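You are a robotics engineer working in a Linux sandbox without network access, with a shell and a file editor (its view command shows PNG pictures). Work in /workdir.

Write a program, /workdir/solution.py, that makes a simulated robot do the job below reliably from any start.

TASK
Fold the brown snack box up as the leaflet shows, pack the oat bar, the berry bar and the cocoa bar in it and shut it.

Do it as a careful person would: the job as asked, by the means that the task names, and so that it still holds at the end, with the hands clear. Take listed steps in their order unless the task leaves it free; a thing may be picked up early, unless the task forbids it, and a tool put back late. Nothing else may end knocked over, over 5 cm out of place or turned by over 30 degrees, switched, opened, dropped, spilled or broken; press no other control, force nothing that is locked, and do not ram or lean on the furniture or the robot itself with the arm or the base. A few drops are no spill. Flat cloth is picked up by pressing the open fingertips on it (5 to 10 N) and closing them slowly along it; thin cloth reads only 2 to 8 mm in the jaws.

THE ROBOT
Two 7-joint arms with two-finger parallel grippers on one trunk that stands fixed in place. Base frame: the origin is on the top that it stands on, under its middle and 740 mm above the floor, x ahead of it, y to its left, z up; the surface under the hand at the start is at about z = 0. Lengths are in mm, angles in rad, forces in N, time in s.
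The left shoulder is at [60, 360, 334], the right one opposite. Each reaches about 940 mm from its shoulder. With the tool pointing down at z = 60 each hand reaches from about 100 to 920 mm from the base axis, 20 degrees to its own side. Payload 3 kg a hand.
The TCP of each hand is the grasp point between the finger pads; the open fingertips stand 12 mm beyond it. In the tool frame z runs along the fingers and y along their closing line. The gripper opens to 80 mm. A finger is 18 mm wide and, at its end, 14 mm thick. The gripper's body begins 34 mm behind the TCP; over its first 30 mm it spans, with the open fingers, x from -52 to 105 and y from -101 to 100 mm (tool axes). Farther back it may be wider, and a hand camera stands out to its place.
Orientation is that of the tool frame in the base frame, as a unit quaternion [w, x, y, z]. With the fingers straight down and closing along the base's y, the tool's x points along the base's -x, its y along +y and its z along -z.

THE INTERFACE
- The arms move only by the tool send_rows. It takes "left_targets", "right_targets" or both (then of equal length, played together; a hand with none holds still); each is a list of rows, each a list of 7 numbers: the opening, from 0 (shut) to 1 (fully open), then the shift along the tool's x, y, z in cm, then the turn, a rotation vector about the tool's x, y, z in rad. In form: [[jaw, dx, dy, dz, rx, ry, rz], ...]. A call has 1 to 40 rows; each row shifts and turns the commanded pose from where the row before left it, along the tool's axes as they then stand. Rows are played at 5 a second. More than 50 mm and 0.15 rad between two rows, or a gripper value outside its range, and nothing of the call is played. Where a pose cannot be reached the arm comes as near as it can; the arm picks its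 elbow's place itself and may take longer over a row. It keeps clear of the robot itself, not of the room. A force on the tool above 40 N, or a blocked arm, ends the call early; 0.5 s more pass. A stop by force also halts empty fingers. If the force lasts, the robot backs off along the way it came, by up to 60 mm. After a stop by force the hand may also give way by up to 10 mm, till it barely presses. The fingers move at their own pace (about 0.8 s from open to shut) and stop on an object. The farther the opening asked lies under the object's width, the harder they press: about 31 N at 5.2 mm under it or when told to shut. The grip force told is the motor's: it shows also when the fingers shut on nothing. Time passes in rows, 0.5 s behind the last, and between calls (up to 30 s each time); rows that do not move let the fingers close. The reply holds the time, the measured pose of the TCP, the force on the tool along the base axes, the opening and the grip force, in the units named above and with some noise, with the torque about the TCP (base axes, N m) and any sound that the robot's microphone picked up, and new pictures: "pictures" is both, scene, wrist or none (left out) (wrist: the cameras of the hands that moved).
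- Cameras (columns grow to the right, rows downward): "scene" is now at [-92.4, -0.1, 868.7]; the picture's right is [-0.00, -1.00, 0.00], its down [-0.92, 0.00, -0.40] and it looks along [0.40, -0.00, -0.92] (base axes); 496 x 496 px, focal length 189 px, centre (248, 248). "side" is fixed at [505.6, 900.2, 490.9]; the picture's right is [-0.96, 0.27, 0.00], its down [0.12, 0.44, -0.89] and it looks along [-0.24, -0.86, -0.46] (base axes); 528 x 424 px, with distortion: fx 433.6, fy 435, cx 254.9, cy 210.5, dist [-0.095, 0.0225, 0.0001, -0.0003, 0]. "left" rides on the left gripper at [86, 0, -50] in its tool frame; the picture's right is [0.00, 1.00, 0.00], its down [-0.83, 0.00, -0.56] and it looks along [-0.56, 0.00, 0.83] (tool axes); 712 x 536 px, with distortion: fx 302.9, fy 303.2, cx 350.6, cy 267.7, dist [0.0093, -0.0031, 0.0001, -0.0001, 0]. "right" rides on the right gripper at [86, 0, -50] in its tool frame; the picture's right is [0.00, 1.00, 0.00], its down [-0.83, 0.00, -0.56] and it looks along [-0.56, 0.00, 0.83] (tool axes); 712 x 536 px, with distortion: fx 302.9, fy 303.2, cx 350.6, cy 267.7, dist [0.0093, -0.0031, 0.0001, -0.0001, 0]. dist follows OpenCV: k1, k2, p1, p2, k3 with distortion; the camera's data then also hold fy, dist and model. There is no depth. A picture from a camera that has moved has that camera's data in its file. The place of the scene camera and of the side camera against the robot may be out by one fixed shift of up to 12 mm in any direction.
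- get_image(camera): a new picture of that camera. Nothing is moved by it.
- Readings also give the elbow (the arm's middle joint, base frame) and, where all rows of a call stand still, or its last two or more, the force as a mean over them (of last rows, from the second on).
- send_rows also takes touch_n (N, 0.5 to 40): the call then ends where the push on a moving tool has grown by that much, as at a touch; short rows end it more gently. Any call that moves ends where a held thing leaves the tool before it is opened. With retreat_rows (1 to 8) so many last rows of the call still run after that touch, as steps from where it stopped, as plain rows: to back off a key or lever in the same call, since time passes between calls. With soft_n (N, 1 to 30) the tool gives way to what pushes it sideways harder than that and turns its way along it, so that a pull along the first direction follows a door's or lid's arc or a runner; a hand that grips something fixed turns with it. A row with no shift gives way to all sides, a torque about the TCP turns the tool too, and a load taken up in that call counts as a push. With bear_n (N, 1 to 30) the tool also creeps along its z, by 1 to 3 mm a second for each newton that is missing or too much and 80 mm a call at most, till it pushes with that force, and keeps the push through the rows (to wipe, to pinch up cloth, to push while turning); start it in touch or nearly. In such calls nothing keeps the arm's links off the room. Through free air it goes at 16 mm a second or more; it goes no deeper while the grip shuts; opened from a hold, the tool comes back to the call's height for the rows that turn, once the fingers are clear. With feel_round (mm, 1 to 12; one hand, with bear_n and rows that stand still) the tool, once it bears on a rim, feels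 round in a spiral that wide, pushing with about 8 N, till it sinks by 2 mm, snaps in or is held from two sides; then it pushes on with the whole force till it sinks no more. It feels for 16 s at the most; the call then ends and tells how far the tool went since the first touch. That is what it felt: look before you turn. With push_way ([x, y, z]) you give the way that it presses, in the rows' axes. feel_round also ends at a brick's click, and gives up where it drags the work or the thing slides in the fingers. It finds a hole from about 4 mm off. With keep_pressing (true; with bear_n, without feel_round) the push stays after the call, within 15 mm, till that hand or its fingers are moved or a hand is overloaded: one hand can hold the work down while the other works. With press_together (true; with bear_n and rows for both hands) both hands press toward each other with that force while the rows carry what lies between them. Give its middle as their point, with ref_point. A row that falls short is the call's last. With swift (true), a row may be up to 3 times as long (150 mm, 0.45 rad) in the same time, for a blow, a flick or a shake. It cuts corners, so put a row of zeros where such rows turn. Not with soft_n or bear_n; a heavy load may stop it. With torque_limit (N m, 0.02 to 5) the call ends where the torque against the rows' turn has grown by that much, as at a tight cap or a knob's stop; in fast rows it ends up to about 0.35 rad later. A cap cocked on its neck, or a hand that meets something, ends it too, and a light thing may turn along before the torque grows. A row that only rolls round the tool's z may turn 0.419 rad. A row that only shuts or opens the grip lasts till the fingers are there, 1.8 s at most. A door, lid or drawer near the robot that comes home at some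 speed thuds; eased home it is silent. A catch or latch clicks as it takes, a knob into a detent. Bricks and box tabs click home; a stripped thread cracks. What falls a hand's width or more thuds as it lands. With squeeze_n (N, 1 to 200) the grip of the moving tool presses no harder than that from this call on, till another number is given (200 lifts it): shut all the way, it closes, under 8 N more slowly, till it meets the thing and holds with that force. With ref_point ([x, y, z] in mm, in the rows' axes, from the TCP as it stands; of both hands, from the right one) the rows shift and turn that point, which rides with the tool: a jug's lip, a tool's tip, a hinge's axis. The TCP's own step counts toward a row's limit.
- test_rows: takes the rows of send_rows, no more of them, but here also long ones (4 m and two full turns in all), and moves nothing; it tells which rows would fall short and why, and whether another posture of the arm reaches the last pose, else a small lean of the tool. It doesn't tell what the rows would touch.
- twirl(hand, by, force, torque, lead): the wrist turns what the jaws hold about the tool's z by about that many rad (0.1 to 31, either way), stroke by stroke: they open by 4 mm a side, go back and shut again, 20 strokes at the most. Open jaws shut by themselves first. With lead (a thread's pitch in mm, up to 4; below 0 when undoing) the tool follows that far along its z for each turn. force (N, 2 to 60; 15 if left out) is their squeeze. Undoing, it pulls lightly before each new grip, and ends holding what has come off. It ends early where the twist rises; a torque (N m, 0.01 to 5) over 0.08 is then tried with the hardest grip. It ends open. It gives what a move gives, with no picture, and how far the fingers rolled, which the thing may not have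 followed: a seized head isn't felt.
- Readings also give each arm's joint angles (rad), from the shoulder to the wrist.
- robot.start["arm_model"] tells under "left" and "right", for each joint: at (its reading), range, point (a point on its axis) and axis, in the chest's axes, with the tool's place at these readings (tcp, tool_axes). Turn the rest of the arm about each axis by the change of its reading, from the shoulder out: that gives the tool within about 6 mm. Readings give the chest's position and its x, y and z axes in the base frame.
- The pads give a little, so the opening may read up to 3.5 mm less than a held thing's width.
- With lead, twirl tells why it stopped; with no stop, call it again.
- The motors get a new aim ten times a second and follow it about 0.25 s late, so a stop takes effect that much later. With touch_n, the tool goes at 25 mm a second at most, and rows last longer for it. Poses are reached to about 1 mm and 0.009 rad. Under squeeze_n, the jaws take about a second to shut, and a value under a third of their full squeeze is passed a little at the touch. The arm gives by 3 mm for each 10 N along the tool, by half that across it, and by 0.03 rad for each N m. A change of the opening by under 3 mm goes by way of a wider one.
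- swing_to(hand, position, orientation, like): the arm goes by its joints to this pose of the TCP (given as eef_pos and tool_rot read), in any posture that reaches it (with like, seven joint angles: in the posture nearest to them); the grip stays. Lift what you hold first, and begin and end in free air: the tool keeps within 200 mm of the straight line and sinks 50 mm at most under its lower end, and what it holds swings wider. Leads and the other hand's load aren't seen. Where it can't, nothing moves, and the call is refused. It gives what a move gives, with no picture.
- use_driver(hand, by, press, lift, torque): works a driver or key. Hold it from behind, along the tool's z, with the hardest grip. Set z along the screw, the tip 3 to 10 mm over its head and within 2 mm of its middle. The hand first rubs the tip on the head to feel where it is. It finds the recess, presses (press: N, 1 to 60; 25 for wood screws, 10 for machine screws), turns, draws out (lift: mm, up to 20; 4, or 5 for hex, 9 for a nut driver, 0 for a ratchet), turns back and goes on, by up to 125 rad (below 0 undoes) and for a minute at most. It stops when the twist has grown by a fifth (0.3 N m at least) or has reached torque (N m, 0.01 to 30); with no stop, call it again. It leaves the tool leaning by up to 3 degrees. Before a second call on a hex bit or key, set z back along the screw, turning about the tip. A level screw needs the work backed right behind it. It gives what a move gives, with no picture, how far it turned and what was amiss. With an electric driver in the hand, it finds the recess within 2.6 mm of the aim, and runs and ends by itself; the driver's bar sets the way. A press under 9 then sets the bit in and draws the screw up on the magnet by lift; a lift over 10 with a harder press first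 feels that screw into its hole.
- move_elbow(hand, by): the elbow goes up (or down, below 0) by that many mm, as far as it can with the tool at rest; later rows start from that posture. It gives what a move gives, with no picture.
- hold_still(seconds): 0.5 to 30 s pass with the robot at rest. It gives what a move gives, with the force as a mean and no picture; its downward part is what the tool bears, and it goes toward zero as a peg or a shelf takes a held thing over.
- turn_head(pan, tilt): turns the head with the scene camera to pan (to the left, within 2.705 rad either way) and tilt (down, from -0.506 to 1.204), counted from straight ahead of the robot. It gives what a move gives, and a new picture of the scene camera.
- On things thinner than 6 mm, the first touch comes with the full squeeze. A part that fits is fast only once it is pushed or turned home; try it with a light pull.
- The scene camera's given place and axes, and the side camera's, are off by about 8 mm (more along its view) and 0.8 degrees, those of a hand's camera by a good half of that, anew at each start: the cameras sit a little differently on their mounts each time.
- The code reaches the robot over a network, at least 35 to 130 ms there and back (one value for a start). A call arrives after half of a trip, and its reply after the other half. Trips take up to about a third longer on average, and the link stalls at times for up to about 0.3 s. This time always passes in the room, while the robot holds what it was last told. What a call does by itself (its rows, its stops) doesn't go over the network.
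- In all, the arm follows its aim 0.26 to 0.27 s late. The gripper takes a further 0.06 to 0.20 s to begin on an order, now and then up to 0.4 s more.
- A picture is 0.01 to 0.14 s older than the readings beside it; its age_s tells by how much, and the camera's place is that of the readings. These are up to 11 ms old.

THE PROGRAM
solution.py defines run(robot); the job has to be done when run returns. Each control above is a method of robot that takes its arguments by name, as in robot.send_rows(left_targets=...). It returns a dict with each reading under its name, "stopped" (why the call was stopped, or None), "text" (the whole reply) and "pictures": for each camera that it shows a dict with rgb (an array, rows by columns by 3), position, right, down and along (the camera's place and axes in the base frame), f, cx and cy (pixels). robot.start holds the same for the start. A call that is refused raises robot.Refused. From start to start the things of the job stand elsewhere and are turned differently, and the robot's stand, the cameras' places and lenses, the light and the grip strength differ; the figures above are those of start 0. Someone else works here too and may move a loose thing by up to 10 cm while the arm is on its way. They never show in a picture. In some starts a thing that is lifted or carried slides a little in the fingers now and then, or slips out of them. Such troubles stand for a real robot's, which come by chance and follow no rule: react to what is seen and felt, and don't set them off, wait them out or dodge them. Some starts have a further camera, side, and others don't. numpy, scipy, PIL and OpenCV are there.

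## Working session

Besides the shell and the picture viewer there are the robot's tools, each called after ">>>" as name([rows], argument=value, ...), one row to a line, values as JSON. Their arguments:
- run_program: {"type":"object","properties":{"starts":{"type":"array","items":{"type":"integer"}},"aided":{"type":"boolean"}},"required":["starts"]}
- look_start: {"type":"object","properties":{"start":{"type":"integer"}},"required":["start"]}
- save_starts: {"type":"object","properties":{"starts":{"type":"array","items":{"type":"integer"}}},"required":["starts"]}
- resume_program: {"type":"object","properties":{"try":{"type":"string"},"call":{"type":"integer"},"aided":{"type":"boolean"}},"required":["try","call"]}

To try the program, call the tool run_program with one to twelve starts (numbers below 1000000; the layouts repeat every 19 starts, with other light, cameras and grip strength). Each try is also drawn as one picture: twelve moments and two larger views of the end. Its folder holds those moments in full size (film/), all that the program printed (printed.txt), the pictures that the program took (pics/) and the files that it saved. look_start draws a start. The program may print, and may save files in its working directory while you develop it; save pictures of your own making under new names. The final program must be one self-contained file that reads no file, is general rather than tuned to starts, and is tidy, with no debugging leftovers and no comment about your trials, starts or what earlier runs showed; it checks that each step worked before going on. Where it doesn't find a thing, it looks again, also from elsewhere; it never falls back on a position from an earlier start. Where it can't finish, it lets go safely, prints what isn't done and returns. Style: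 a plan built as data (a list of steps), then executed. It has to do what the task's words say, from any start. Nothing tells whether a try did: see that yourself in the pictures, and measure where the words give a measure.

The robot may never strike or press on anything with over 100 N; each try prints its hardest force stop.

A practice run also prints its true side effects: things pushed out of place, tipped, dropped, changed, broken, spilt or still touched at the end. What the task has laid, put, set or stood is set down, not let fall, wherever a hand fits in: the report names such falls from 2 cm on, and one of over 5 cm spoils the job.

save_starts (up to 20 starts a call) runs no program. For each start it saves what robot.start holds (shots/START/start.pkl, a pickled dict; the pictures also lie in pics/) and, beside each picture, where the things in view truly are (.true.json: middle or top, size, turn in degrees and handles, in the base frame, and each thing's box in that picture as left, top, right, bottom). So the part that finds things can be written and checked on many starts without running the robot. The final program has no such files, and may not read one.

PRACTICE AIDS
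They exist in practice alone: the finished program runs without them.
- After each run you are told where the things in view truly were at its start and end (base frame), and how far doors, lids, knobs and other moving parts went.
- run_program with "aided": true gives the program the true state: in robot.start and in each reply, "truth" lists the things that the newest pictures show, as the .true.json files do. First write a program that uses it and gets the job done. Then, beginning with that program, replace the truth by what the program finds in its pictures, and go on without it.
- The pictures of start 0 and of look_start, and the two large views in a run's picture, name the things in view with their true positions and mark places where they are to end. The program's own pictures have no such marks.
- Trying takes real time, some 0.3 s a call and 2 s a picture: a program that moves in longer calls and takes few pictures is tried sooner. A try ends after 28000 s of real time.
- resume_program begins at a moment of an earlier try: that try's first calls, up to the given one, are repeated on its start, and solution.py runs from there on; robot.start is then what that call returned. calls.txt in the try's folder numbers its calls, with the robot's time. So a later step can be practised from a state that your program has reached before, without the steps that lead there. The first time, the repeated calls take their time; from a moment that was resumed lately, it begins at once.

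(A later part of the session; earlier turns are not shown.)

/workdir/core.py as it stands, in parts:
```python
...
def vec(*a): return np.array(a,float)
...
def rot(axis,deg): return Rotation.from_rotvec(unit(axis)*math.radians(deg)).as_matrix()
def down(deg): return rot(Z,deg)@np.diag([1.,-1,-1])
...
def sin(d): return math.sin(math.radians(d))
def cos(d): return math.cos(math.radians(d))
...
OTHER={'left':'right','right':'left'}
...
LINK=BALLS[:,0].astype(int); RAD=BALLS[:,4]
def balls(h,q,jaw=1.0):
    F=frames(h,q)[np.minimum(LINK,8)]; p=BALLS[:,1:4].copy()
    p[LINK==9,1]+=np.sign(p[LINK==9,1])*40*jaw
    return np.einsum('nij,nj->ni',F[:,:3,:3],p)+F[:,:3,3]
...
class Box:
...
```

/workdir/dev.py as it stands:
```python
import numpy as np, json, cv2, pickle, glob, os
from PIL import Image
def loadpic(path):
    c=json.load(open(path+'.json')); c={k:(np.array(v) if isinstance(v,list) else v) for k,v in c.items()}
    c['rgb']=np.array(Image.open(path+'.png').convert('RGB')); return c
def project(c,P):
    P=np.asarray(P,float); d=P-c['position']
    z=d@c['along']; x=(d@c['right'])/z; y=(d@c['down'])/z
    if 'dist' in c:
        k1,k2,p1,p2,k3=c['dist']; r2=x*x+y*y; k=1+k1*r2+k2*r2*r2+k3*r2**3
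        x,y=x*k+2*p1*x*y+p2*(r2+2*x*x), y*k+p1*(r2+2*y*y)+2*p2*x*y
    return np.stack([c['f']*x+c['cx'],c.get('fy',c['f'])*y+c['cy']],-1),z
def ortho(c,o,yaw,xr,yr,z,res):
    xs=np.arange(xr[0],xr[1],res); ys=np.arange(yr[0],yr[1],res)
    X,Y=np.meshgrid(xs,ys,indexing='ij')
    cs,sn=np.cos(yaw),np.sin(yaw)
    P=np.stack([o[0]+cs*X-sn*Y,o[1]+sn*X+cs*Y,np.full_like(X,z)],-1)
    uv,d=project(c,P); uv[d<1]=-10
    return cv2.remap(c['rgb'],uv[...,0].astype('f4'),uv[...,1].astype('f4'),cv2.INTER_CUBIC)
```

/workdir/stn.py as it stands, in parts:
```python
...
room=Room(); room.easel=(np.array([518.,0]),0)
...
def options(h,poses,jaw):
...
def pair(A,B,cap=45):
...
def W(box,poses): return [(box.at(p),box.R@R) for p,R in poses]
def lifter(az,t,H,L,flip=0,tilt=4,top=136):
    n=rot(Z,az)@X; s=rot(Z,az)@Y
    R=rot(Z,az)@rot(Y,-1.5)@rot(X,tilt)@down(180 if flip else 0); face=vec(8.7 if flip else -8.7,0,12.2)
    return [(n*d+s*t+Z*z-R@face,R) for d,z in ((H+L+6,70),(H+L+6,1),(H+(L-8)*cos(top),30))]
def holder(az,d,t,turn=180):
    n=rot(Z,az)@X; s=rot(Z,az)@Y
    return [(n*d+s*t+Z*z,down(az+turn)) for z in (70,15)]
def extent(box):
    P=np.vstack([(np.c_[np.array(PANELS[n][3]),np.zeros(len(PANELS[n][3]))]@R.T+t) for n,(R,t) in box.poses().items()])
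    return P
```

View /workdir/pics/m.png

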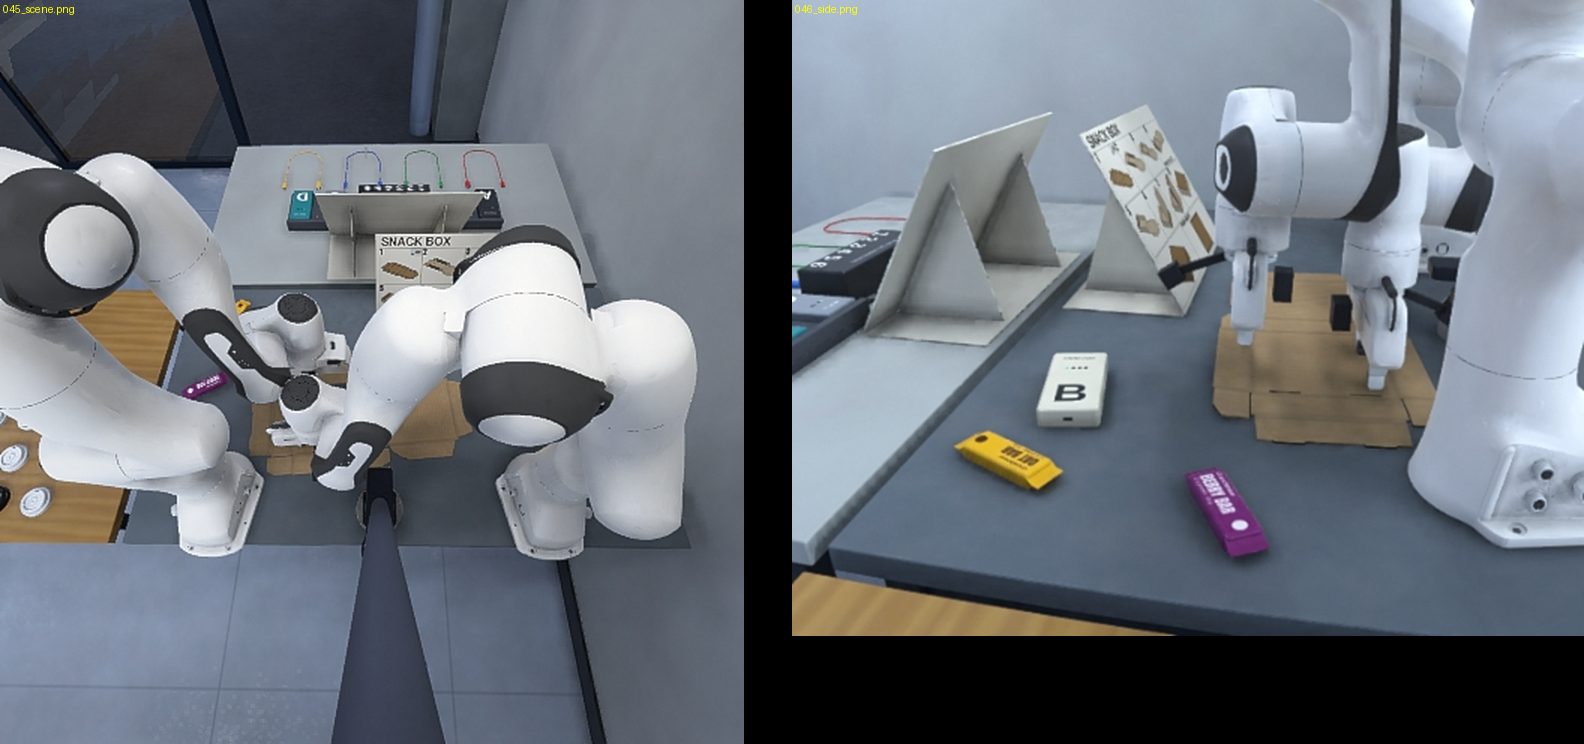

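```bash
cd /workdir && cat > ov2.py <<'E'
from dev import *
from core import *
import sys
def over(path,Q,jaws,s=1.6):
    c=loadpic(path); im=cv2.resize(c['rgb'],None,fx=s,fy=s,interpolation=cv2.INTER_CUBIC)
    for h,col in (('left',(255,0,0)),('right',(0,160,0))):
        P=balls(h,np.array(Q[h]),jaws[h]); uv,z=project(c,P)
        for p,d,r,l in zip(uv,z,RAD,LINK):
            if l>=5 and l<8 and d>50: cv2.circle(im,tuple(int(x) for x in (p+.5)*s),int(r*c['f']/d*s),col,1,cv2.LINE_AA)
    return im
Q={'left':[-0.096, 0.15, 0.578, 2.883, -0.82, 0.216, -1.768],'right':[1.386, 0.524, -0.005, 2.327, 0.021, 0.29, 1.269]}
a=over('runs/047_start8/pics/045_scene',Q,{'left':0,'right':1},2.6)[250:950,100:950]; b=over('runs/047_start8/pics/046_side',Q,{'left':0,'right':1},2.2)[:700,450:]
Image.fromarray(np.hstack([a,b])).save('pics/m.png')
E
python3 ov2.py
```

```text
(no output)
```

View /workdir/pics/m.png

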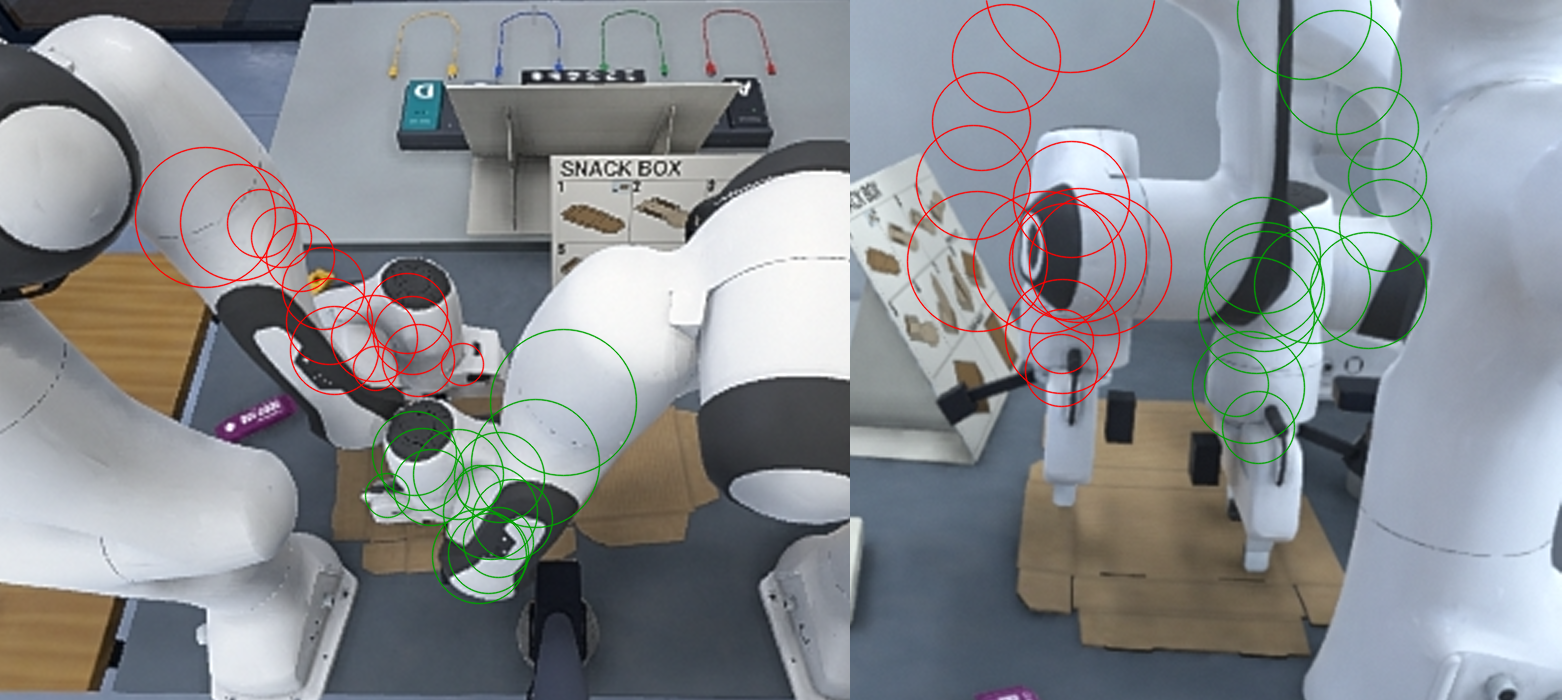

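```bash
cd /workdir && python3 - <<'E'
s=open('core.py').read()
s=s.replace("""    p[LINK==9,1]+=""","""    if h=='left': p[np.isin(LINK,(1,3,5)),1]*=-1; p[np.isin(LINK,(2,4,6)),2]*=-1
    p[LINK==9,1]+=""")
open('core.py','w').write(s)
E
sed -i 's/l>=5 and l<8/l>=1 and l<8/' ov2.py; python3 ov2.py
cat > s1.py <<'E'
from stn import *
import time
room.easel_gap=room.easel_gap0
def search(tag,xw,yaw,yws,az,H,L,ts,ths,hd,hands=OTHER,n=2):
  res=[]
  for yw in yws:
    box=Box((xw,yw),yaw)
    for h in hands:
      Hh={th:options(OTHER[h],W(box,holder(az,hd,th)),1) for th in ths}
      for t in ts:
        A=options(h,W(box,lifter(az,t,H,L)),0)
        for th in Hh:
            if abs(th-t)<=40:
                s,g=pair(A,Hh[th]); res.append((round(s),tag,yaw,round(xw),yw,h,t,th,g))
  return res
room.easel=(np.array([512.,-200]),0)
for yaw in (-60,-45,-30,-15,0,15):
  b0=Box((0,0),yaw); xm=min(405-extent(b0)[:,0].max(),245); res=[]
  for xw in (xm,xm-30):
    res+=search('A',xw,yaw,(-100,-50,0,50,100,150),0,86.3,49,(-65,0,35,65),(-35,0,35),-60)
  for r in sorted(res,key=lambda r:-r[0])[:2]: print(r,flush=True)
for r in sorted(search('B',205,-90,(-60,-45,-30,-15,0),180,86.3,49,(-65,-40),(-35,-60),-60,['left']),key=lambda r:-r[0])[:3]: print(r)
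E
timeout 560 python3 s1.py
```

```text
(24, 'A', -60, 197, -50, 'right', 65, 35, {'weasel': 32, 'wjoint': 24, 'hmast': 34, 'hjoint': 45, 'arms': 32, 'hands': 18})
(18, 'A', -60, 197, 0, 'right', 35, 35, {'wjoint': 25, 'hmast': 35, 'hjoint': 18, 'arms': 30, 'hands': 13})
(31, 'A', -45, 211, -50, 'right', 35, 0, {'weasel': 31, 'wjoint': 35, 'hmast': 31, 'arms': 33, 'hands': 21})
(28, 'A', -45, 211, -50, 'right', 35, 35, {'weasel': 31, 'wjoint': 32, 'hjoint': 45, 'arms': 30, 'hands': 13})
(20, 'A', -30, 224, 50, 'right', -65, -35, {'weasel': 36, 'wjoint': 43, 'hmast': 20, 'hjoint': 20, 'arms': 37, 'hands': 23})
(15, 'A', -30, 194, -50, 'right', 0, 35, {'weasel': 34, 'wjoint': 23, 'hmast': 15, 'hjoint': 42, 'arms': 35, 'hands': 26})
(6, 'A', -15, 213, 50, 'right', -65, -35, {'weasel': 10, 'hmast': 6, 'hjoint': 29, 'arms': 9, 'hands': 23})
(-3, 'A', -15, 213, -50, 'right', -65, -35, {'weasel': 10, 'wjoint': 7, 'hmast': -3, 'arms': 11, 'hands': 23})
(12, 'A', 0, 215, 100, 'left', 0, -35, {'hmast': 17, 'arms': 12, 'hands': 21})
(11, 'A', 0, 215, 100, 'left', 35, 0, {'wjoint': 36, 'hmast': 26, 'arms': 11, 'hands': 21})
(22, 'A', 15, 211, 0, 'left', 0, -35, {'weasel': 26, 'hmast': 27, 'hjoint': 22, 'arms': 33, 'hands': 21})
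(18, 'A', 15, 211, 150, 'left', 0, -35, {'wjoint': 25, 'hmast': 32, 'arms': 18, 'hands': 21})
(23, 'B', -90, 205, -30, 'left', -65, -60, {'wjoint': 23, 'hjoint': 28, 'arms': 31, 'hands': 14})
(22, 'B', -90, 205, -45, 'left', -65, -60, {'wjoint': 29, 'hjoint': 22, 'arms': 31, 'hands': 14})
(20, 'B', -90, 205, -45, 'left', -40, -60, {'wjoint': 20, 'hjoint': 20, 'arms': 31, 'hands': 15})
```

View /workdir/pics/m.png

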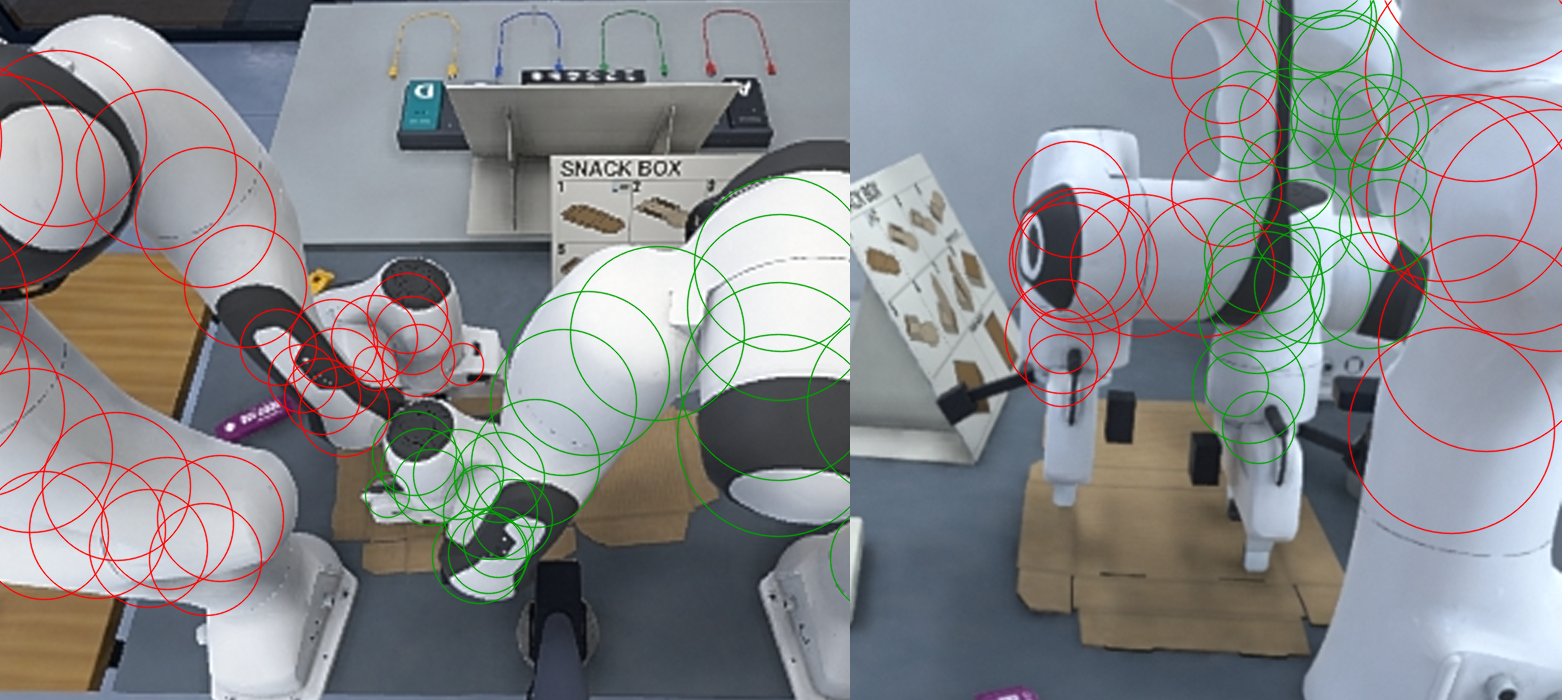

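```bash
cd /workdir && cat > s2.py <<'E'
from stn import *
import sys
room.easel=(np.array([512.,0]),0)
def ear(su,sv,flip,top=140,r=45,z=36):
    at=lambda a,z=z:(vec(su*(86.3-r*sin(a)),sv*(88+r*cos(a)),z),rot(Z,su*sv*a)@down(90*sv+180*flip))
    return [at(0,85)]+[at(a) for a in (0,35,70,105,140)]
def own(A): return max([min(g.values()) for g,_,_ in A]+[-99])
for su,sv in eval(sys.argv[1]):
  for yaw in (20,0,-20,-45,-70,-90):
    res=[]; xm=408-extent(Box((0,0),yaw,{'side+':81,'side-':81}))[:,0].max()
    for xw in (xm,xm-40):
      for yw in (-120,-60,0,60,120):
        box=Box((xw,yw),yaw)
        for h in OTHER:
          for flip in (0,1):
            A=options(h,W(box,ear(su,sv,flip)),0.3)
            if own(A)<15: continue
            for hu,hv,az in [(u,-sv*v,-sv*90) for u,v in ((0,75),(25,115),(-25,115),(-su*25,75))]+[(-su*50,v,90+su*90) for v in (-35,0,35)]+[(-su*50,sv*115,90+su*90)]+[(u,-sv*165,-sv*90) for u in (-35,35)]:
                s,g=pair(A,options(OTHER[h],W(box,[(vec(hu,hv,z),down(az)) for z in (70,15)]),1)); res.append((round(s),(su,sv),(round(xw),yw,yaw),h,flip,(hu,hv,az),g))
    for r in sorted(res,key=lambda r:-r[0])[:1]: print(r,flush=True)
E
(timeout 570 python3 s2.py "((1,1),(-1,1))" > /tmp/a.txt &) ; timeout 570 python3 s2.py "((1,-1),(-1,-1))" > /tmp/b.txt; sleep 20; cat /tmp/a.txt /tmp/b.txt
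```

```text
(-37, (1, 1), (193, -120, 20), 'right', 1, (35, -165, -90), {'wjoint': 42, 'arms': -37, 'hands': 92})
(19, (1, 1), (245, 0, 0), 'left', 0, (25, -115, -90), {'weasel': 24, 'wjoint': 35, 'hjoint': 19, 'arms': 20, 'hands': 28})
(5, (1, 1), (174, -120, -45), 'right', 1, (-25, -75, -90), {'wjoint': 40, 'hmast': 9, 'hjoint': 8, 'arms': 5, 'hands': 24})
(29, (1, 1), (199, -120, -70), 'right', 1, (25, -115, -90), {'weasel': 32, 'wjoint': 35, 'hmast': 32, 'arms': 29, 'hands': 45})
(18, (1, 1), (215, -120, -90), 'right', 1, (-25, -75, -90), {'weasel': 39, 'wjoint': 18, 'hmast': 18, 'arms': 28, 'hands': 24})
(5, (-1, 1), (193, 120, 20), 'right', 1, (35, -165, -90), {'wmast': 5, 'arms': 9, 'hands': 112})
(22, (-1, 1), (285, 0, 0), 'right', 1, (35, -165, -90), {'heasel': 24, 'hjoint': 32, 'arms': 22, 'hands': 112})
(-7, (-1, 1), (265, -60, -20), 'right', 0, (35, -165, -90), {'wjoint': 34, 'hjoint': 12, 'arms': -7, 'hands': 79})
(-3, (-1, 1), (214, -60, -45), 'left', 1, (50, 0, 0), {'wmast': 42, 'wjoint': 17, 'hjoint': 19, 'arms': -3, 'hands': -3})
(10, (1, -1), (193, -60, 20), 'right', 0, (25, 115, 90), {'weasel': 39, 'wjoint': 13, 'hmast': 10, 'hjoint': 19, 'arms': 38, 'hands': 28})
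(19, (1, -1), (245, 0, 0), 'right', 0, (25, 115, 90), {'weasel': 24, 'wjoint': 35, 'hjoint': 19, 'arms': 20, 'hands': 28})
(21, (1, -1), (265, 60, -20), 'right', 0, (25, 115, 90), {'wjoint': 38, 'heasel': 21, 'hjoint': 25, 'arms': 28, 'hands': 28})
(14, (1, -1), (214, 120, -45), 'right', 1, (35, 165, 90), {'wmast': 18, 'wjoint': 30, 'heasel': 14, 'hjoint': 22, 'arms': 44, 'hands': 92})
(-6, (1, -1), (199, -60, -70), 'left', 0, (-35, 165, 90), {'wmast': 15, 'heasel': 7, 'arms': -6, 'hands': 79})
(-15, (1, -1), (215, -120, -90), 'left', 0, (25, 115, 90), {'wmast': 9, 'heasel': 13, 'hjoint': 33, 'arms': -15, 'hands': 28})
(-11, (-1, -1), (193, 120, 20), 'left', 0, (35, 165, 90), {'wmast': 3, 'wjoint': 38, 'hjoint': 35, 'arms': -11, 'hands': 79})
(22, (-1, -1), (285, 0, 0), 'left', 1, (35, 165, 90), {'heasel': 24, 'hjoint': 32, 'arms': 22, 'hands': 112})
(21, (-1, -1), (265, -60, -20), 'left', 1, (-35, 165, 90), {'wmast': 23, 'arms': 21, 'hands': 92})
(-15, (-1, -1), (215, 120, -90), 'right', 0, (-25, 115, 90), {'wmast': 9, 'heasel': 13, 'hjoint': 33, 'arms': -15, 'hands': 28})
```

```bash
cd /workdir; ls; cat mk.sh; cat core.py
```

```text
bot.py
core.py
dev.py
kin.py
lay.py
lib0.py
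mk.sh
mont.py
ops.py
ov.py
ov2.py
panda.py
pics
runs
s1.py
s2.py
scan.py
shots
solution.py
start0
stn.py
tips.py
tri.py
cat core.py bot.py ops.py > solution.py; cat >> solution.py
import math
import numpy as np
from scipy.spatial.transform import Rotation
np.set_printoptions(suppress=True,precision=1,linewidth=200)
X,Y,Z=np.eye(3)
def vec(*a): return np.array(a,float)
def unit(v):
    v=np.asarray(v,float); return v/np.linalg.norm(v)
def rot(axis,deg): return Rotation.from_rotvec(unit(axis)*math.radians(deg)).as_matrix()
def down(deg): return rot(Z,deg)@np.diag([1.,-1,-1])
def rotvec(R): return Rotation.from_matrix(R).as_rotvec()
def sin(d): return math.sin(math.radians(d))
def cos(d): return math.cos(math.radians(d))
def q2R(q): return Rotation.from_quat([q[1],q[2],q[3],q[0]]).as_matrix()
def R2q(R):
    q=Rotation.from_matrix(R).as_quat(); return [float(q[3]),float(q[0]),float(q[1]),float(q[2])]
OTHER={'left':'right','right':'left'}
DH=[(0,334,0),(0,0,-90),(0,316,90),(82.5,0,90),(-82.5,384,-90),(0,0,90),(88,0,90)]
SIGN={'right':vec(1,1,1,-1,1,-1,1),'left':vec(-1,1,-1,-1,-1,-1,-1)}
ZERO=vec(0,0,0,0,0,math.pi,0)
LIM=np.array([[-2.86234,2.86234],[-1.72788,1.72788],[-2.86234,2.86234],[0.10472,3.03687],[-2.86234,2.86234],[-0.57596,3.12414],[-3.64774,2.07694]])
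BASE={'left':vec(60,360,0),'right':vec(60,-360,0)}
TOOL=np.array([[-1,0,0,0],[0,-1,0,0],[0,0,1,207],[0,0,0,1.]])
def frames(h,q):
    T=np.eye(4); T[:3,3]=BASE[h]; out=[T]
    for (a,d,al),t in zip(DH,SIGN[h]*q+ZERO):
        ca,sa,c,s=round(cos(al)),round(sin(al)),math.cos(t),math.sin(t)
        T=T@np.array([[c,-s,0,a],[s*ca,c*ca,-sa,-sa*d],[s*sa,c*sa,ca,ca*d],[0,0,0,1]]); out.append(T)
    return np.array(out+[T@TOOL])
def fk(h,q):
    T=frames(h,q)[-1]; return T[:3,3],T[:3,:3]
def turn_of(R):
    v=vec(R[2,1]-R[1,2],R[0,2]-R[2,0],R[1,0]-R[0,1])/2; s=math.sqrt(v@v); c=(np.trace(R)-1)/2
    if s<1e-3: return v if c>0 else rotvec(R)
    return v/s*math.atan2(s,c)
def jac(h,F):
    A=F[1:8,:3,2]*SIGN[h][:,None]; d=(F[8,:3,3]-F[1:8,:3,3])/300
    return np.vstack([(A[:,[1,2,0]]*d[:,[2,0,1]]-A[:,[2,0,1]]*d[:,[1,2,0]]).T,A.T])
def ik(h,p,R,q,rest=None):
    for k in range(40):
        F=frames(h,q); e=np.r_[(p-F[8,:3,3])/300,turn_of(R@F[8,:3,:3].T)]
        pulling=rest is not None and k<12
        if np.abs(e).max()<3e-4 and not pulling: return q
        J=jac(h,F); P=J.T@np.linalg.inv(J@J.T+1e-5*np.eye(6)); dq=P@e
        if pulling: dq+=0.7*(np.eye(7)-P@J)@(rest-q)
        q=q+dq*min(1,0.4/(np.abs(dq).max()+1e-9))
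    return None
def margin(q): return np.minimum(q-LIM[:,0],LIM[:,1]-q).min()
BALLS=np.array([(0,0,0,20,75),(0,0,0,80,65),(0,0,0,140,58),(0,-70,30,25,55),(0,-70,-30,25,55),
 (1,0,-75,0,56),(1,0,-30,0,60),(1,0,-25,-70,58),(1,0,0,-130,60),
 (2,0,0,30,58),(2,0,0,75,56),(2,0,-70,25,58),(2,0,-130,0,58),(2,0,-180,0,56),
 (3,0,0,-100,58),(3,25,15,-55,56),(3,82,58,0,54),(3,82,25,0,55),
 (4,0,0,25,55),(4,0,0,58,54),(4,-55,50,15,56),(4,-82,100,0,57),
 (5,0,35,0,50),(5,0,82,0,49),(5,0,0,-230,56),(5,0,35,-180,52),(5,0,72,-135,34),(5,0,85,-95,32),(5,0,88,-55,38),
 (6,0,0,5,50),(6,45,0,0,50),(6,88,38,0,45),(6,88,-10,0,46),(7,0,0,70,46),(7,0,55,85,28),(7,0,-55,85,28)]
 +[(8,0,y,z,r) for y in (-80,-60,-40,-20,0,20,40,60,80) for z,r in ((-55,23),(-85,28))]
 +[(8,-35,0,-54,21),(8,-35,0,-70,21),(8,45,0,-88,14),(8,66,0,-78,12),(8,88,0,-66,23)]
 +[(9,0,s*y,z,r) for s in (1,-1) for y,z,r in ((8,3,10),(10,-18,13))],float)
LINK=BALLS[:,0].astype(int); RAD=BALLS[:,4]
def balls(h,q,jaw=1.0):
    F=frames(h,q)[np.minimum(LINK,8)]; p=BALLS[:,1:4].copy()
    if h=='left': p[np.isin(LINK,(1,3,5)),1]*=-1; p[np.isin(LINK,(2,4,6)),2]*=-1
    p[LINK==9,1]+=np.sign(p[LINK==9,1])*40*jaw
    return np.einsum('nij,nj->ni',F[:,:3,:3],p)+F[:,:3,3]
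MAST=np.array([(0,0,15,48),(0,0,55,40),(50,10,90,18),(50,-10,90,18),(20,0,90,28),(-20,0,90,28),(-60,0,90,28),(-100,0,90,28)]+[(-6-0.195*(z-100),0,z,21) for z in range(110,860,20)],float)
def gap(a,ra,b,rb): return (np.sqrt(((a[:,None]-b[None])**2).sum(2))-ra[:,None]-rb[None]).min()
# panel: parent, hinge point, outward direction, outline
def mirror(name,parent,hinge,out,outline):
    o={}
    for tag,s in (('+',1),('-',-1)):
        o[name+tag]=(parent.replace('*',tag),(s*hinge[0],hinge[1]),(s*out[0],out[1]),[(s*u,v) for u,v in outline][::s])
    return o
def sym(half): return half+[(-u,v) for u,v in half[::-1]]
PANELS={'floor':(None,(0,0),(0,0),sym([(86.3,-91.5),(86.3,91.5)])),
 **mirror('side','floor',(86.3,0),(1,0),[(86.3,-89),(135.3,-89),(135.3,89),(86.3,89)]),
 **mirror('front ear','side*',(112,88),(0,1),[(90.5,89),(133,89),(133,129.5),(123,149.5),(90.5,149.5)]),
 **mirror('back ear','side*',(112,-88),(0,-1),[(91.5,-89),(91.5,-143.5),(123,-143.5),(133,-123.5),(133,-89)]),
 'front':('floor',(0,91.5),(0,1),sym([(88.5,91.5),(88.5,138.5)])),
 'top':('front',(0,138.5),(0,1),sym([(86,138.5),(86,145.6)])),
 'inner':('top',(0,145.6),(0,1),sym([(84.5,145.6),(82,192.5)])),
 'back':('floor',(0,-91.5),(0,-1),sym([(88.5,-139),(88.5,-91.5)])),
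 'lid':('back',(0,-139),(0,-1),sym([(84,-312),(84,-139)])),
 'flap':('lid',(0,-312),(0,-1),sym([(67,-353),(78,-312)])),
 **mirror('wing','lid',(82,-225),(1,0),[(84,-306),(123,-291),(123,-187),(106,-159),(92,-147),(84,-145)])}
class Box:
    def __init__(s,xy=(0,0),yaw=0,angles=None):
        s.xy=np.array(xy[:2],float); s.yaw=yaw; s.angles={n:0.0 for n in PANELS if n!='floor'}; s.angles.update(angles or {})
    @property
    def R(s): return rot(Z,s.yaw)
    def at(s,*p): return np.r_[s.xy,0]+s.R@np.array(p[0] if len(p)==1 else p,float)
    def local(s,p): return s.R.T@(p-np.r_[s.xy,0])
    def poses(s):
        T={'floor':(s.R,np.r_[s.xy,0])}
        for n,(par,hg,out,_) in PANELS.items():
            if par:
                R0,t0=T[par]; R=rot(np.cross((*out,0),Z),s.angles[n]); h=vec(*hg,1.5)
                T[n]=(R0@R,t0+R0@(h-R@h))
        return T
    def plates(s):
        out=[]
        for n,(R,t) in s.poses().items():
            o=np.array(PANELS[n][3]); lo,hi=o.min(0),o.max(0)
            out.append((R,t+R@vec(*(lo+hi)/2,1.5),vec(*(hi-lo)/2,1.5)))
        return [np.array(a) for a in zip(*out)]
def plate_gap(P,r,plates):
    R,c,half=plates
    d=np.abs(np.einsum('mnk,mkj->mnj',P[None]-c[:,None],R))-half[:,None]
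    return (np.linalg.norm(np.maximum(d,0),axis=2)+np.minimum(d.max(2),0)-r).min()
class Room:
    def __init__(s): s.easel=None; s.plates=None
    def easel_gap(s,P,r):
        if s.easel is None: return 999
        c,yaw=s.easel; L=(P-np.r_[c,0])@rot(Z,yaw)
        d=np.c_[-0.879*(L[:,0]+96.5)+0.477*L[:,2],0.986*(L[:,0]-96.5)+0.166*L[:,2],np.abs(L[:,1])-210]
        top=L[:,2]-265
        side=np.hypot(np.maximum(np.maximum(d[:,:2].max(1),top),0),np.maximum(d[:,2],0))
        return (side+np.minimum(d.max(1),0)-r).min()
    def gaps(s,h,q,jaw,other,card=True):
        P=balls(h,q,jaw); mv=LINK>=2; far=LINK>=5; g={}
        g['mast']=gap(P[mv],RAD[mv],MAST[:,:3],MAST[:,3])
        g['self']=gap(P[far],RAD[far],P[LINK<=1],RAD[LINK<=1])
        if other is not None: g['other']=gap(P[mv],RAD[mv],other,RAD)
        g['easel']=s.easel_gap(P[mv],RAD[mv])
        body=mv&(LINK<9) if not card else mv
        g['table']=(P[body,2]-RAD[body]).min()
        if s.plates is not None: g['box']=plate_gap(P[body&far],RAD[body&far],s.plates)
        g['joint']=margin(q)*200
        return g
def between(a,b,step=40,turn=0.14):
    rv=rotvec(a[1].T@b[1]); n=max(1,math.ceil(max(np.linalg.norm(b[0]-a[0])/step,np.linalg.norm(rv)/turn)))
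    return [(a[0]+(b[0]-a[0])*k/n,a[1]@Rotation.from_rotvec(rv*k/n).as_matrix()) for k in range(1,n+1)]
def seed(h,p,R,swivel=0.0):
    d=p-R[:,2]*207-BASE[h]; az=math.atan2(d[1],d[0]); sg=SIGN[h][0]
    rel=sg*(math.atan2(R[1,0],R[0,0])-az)
    q7=(math.pi-rel+3.927)%(2*math.pi)-3.927
    return vec(sg*az-1.2*swivel,-0.3*abs(swivel)+0.1,1.2*swivel,2.5,0.6*swivel,0.6,q7)
def postures(h,p,R,swivels=(0,0.3,-0.3,0.6,-0.6,0.9,-0.9)):
    for sw in swivels:
        s=seed(h,p,R,sw); q=ik(h,p,R,s,s)
        if q is not None and margin(q)>0.02: yield q
def follow(h,q,poses):
    out=[]; last=fk(h,q)
    for pose in poses:
        for p,R in between(last,pose,40,0.25):
            q=ik(h,p,R,q)
            if q is None: return None
            out.append(q)
        last=pose
    return out
```

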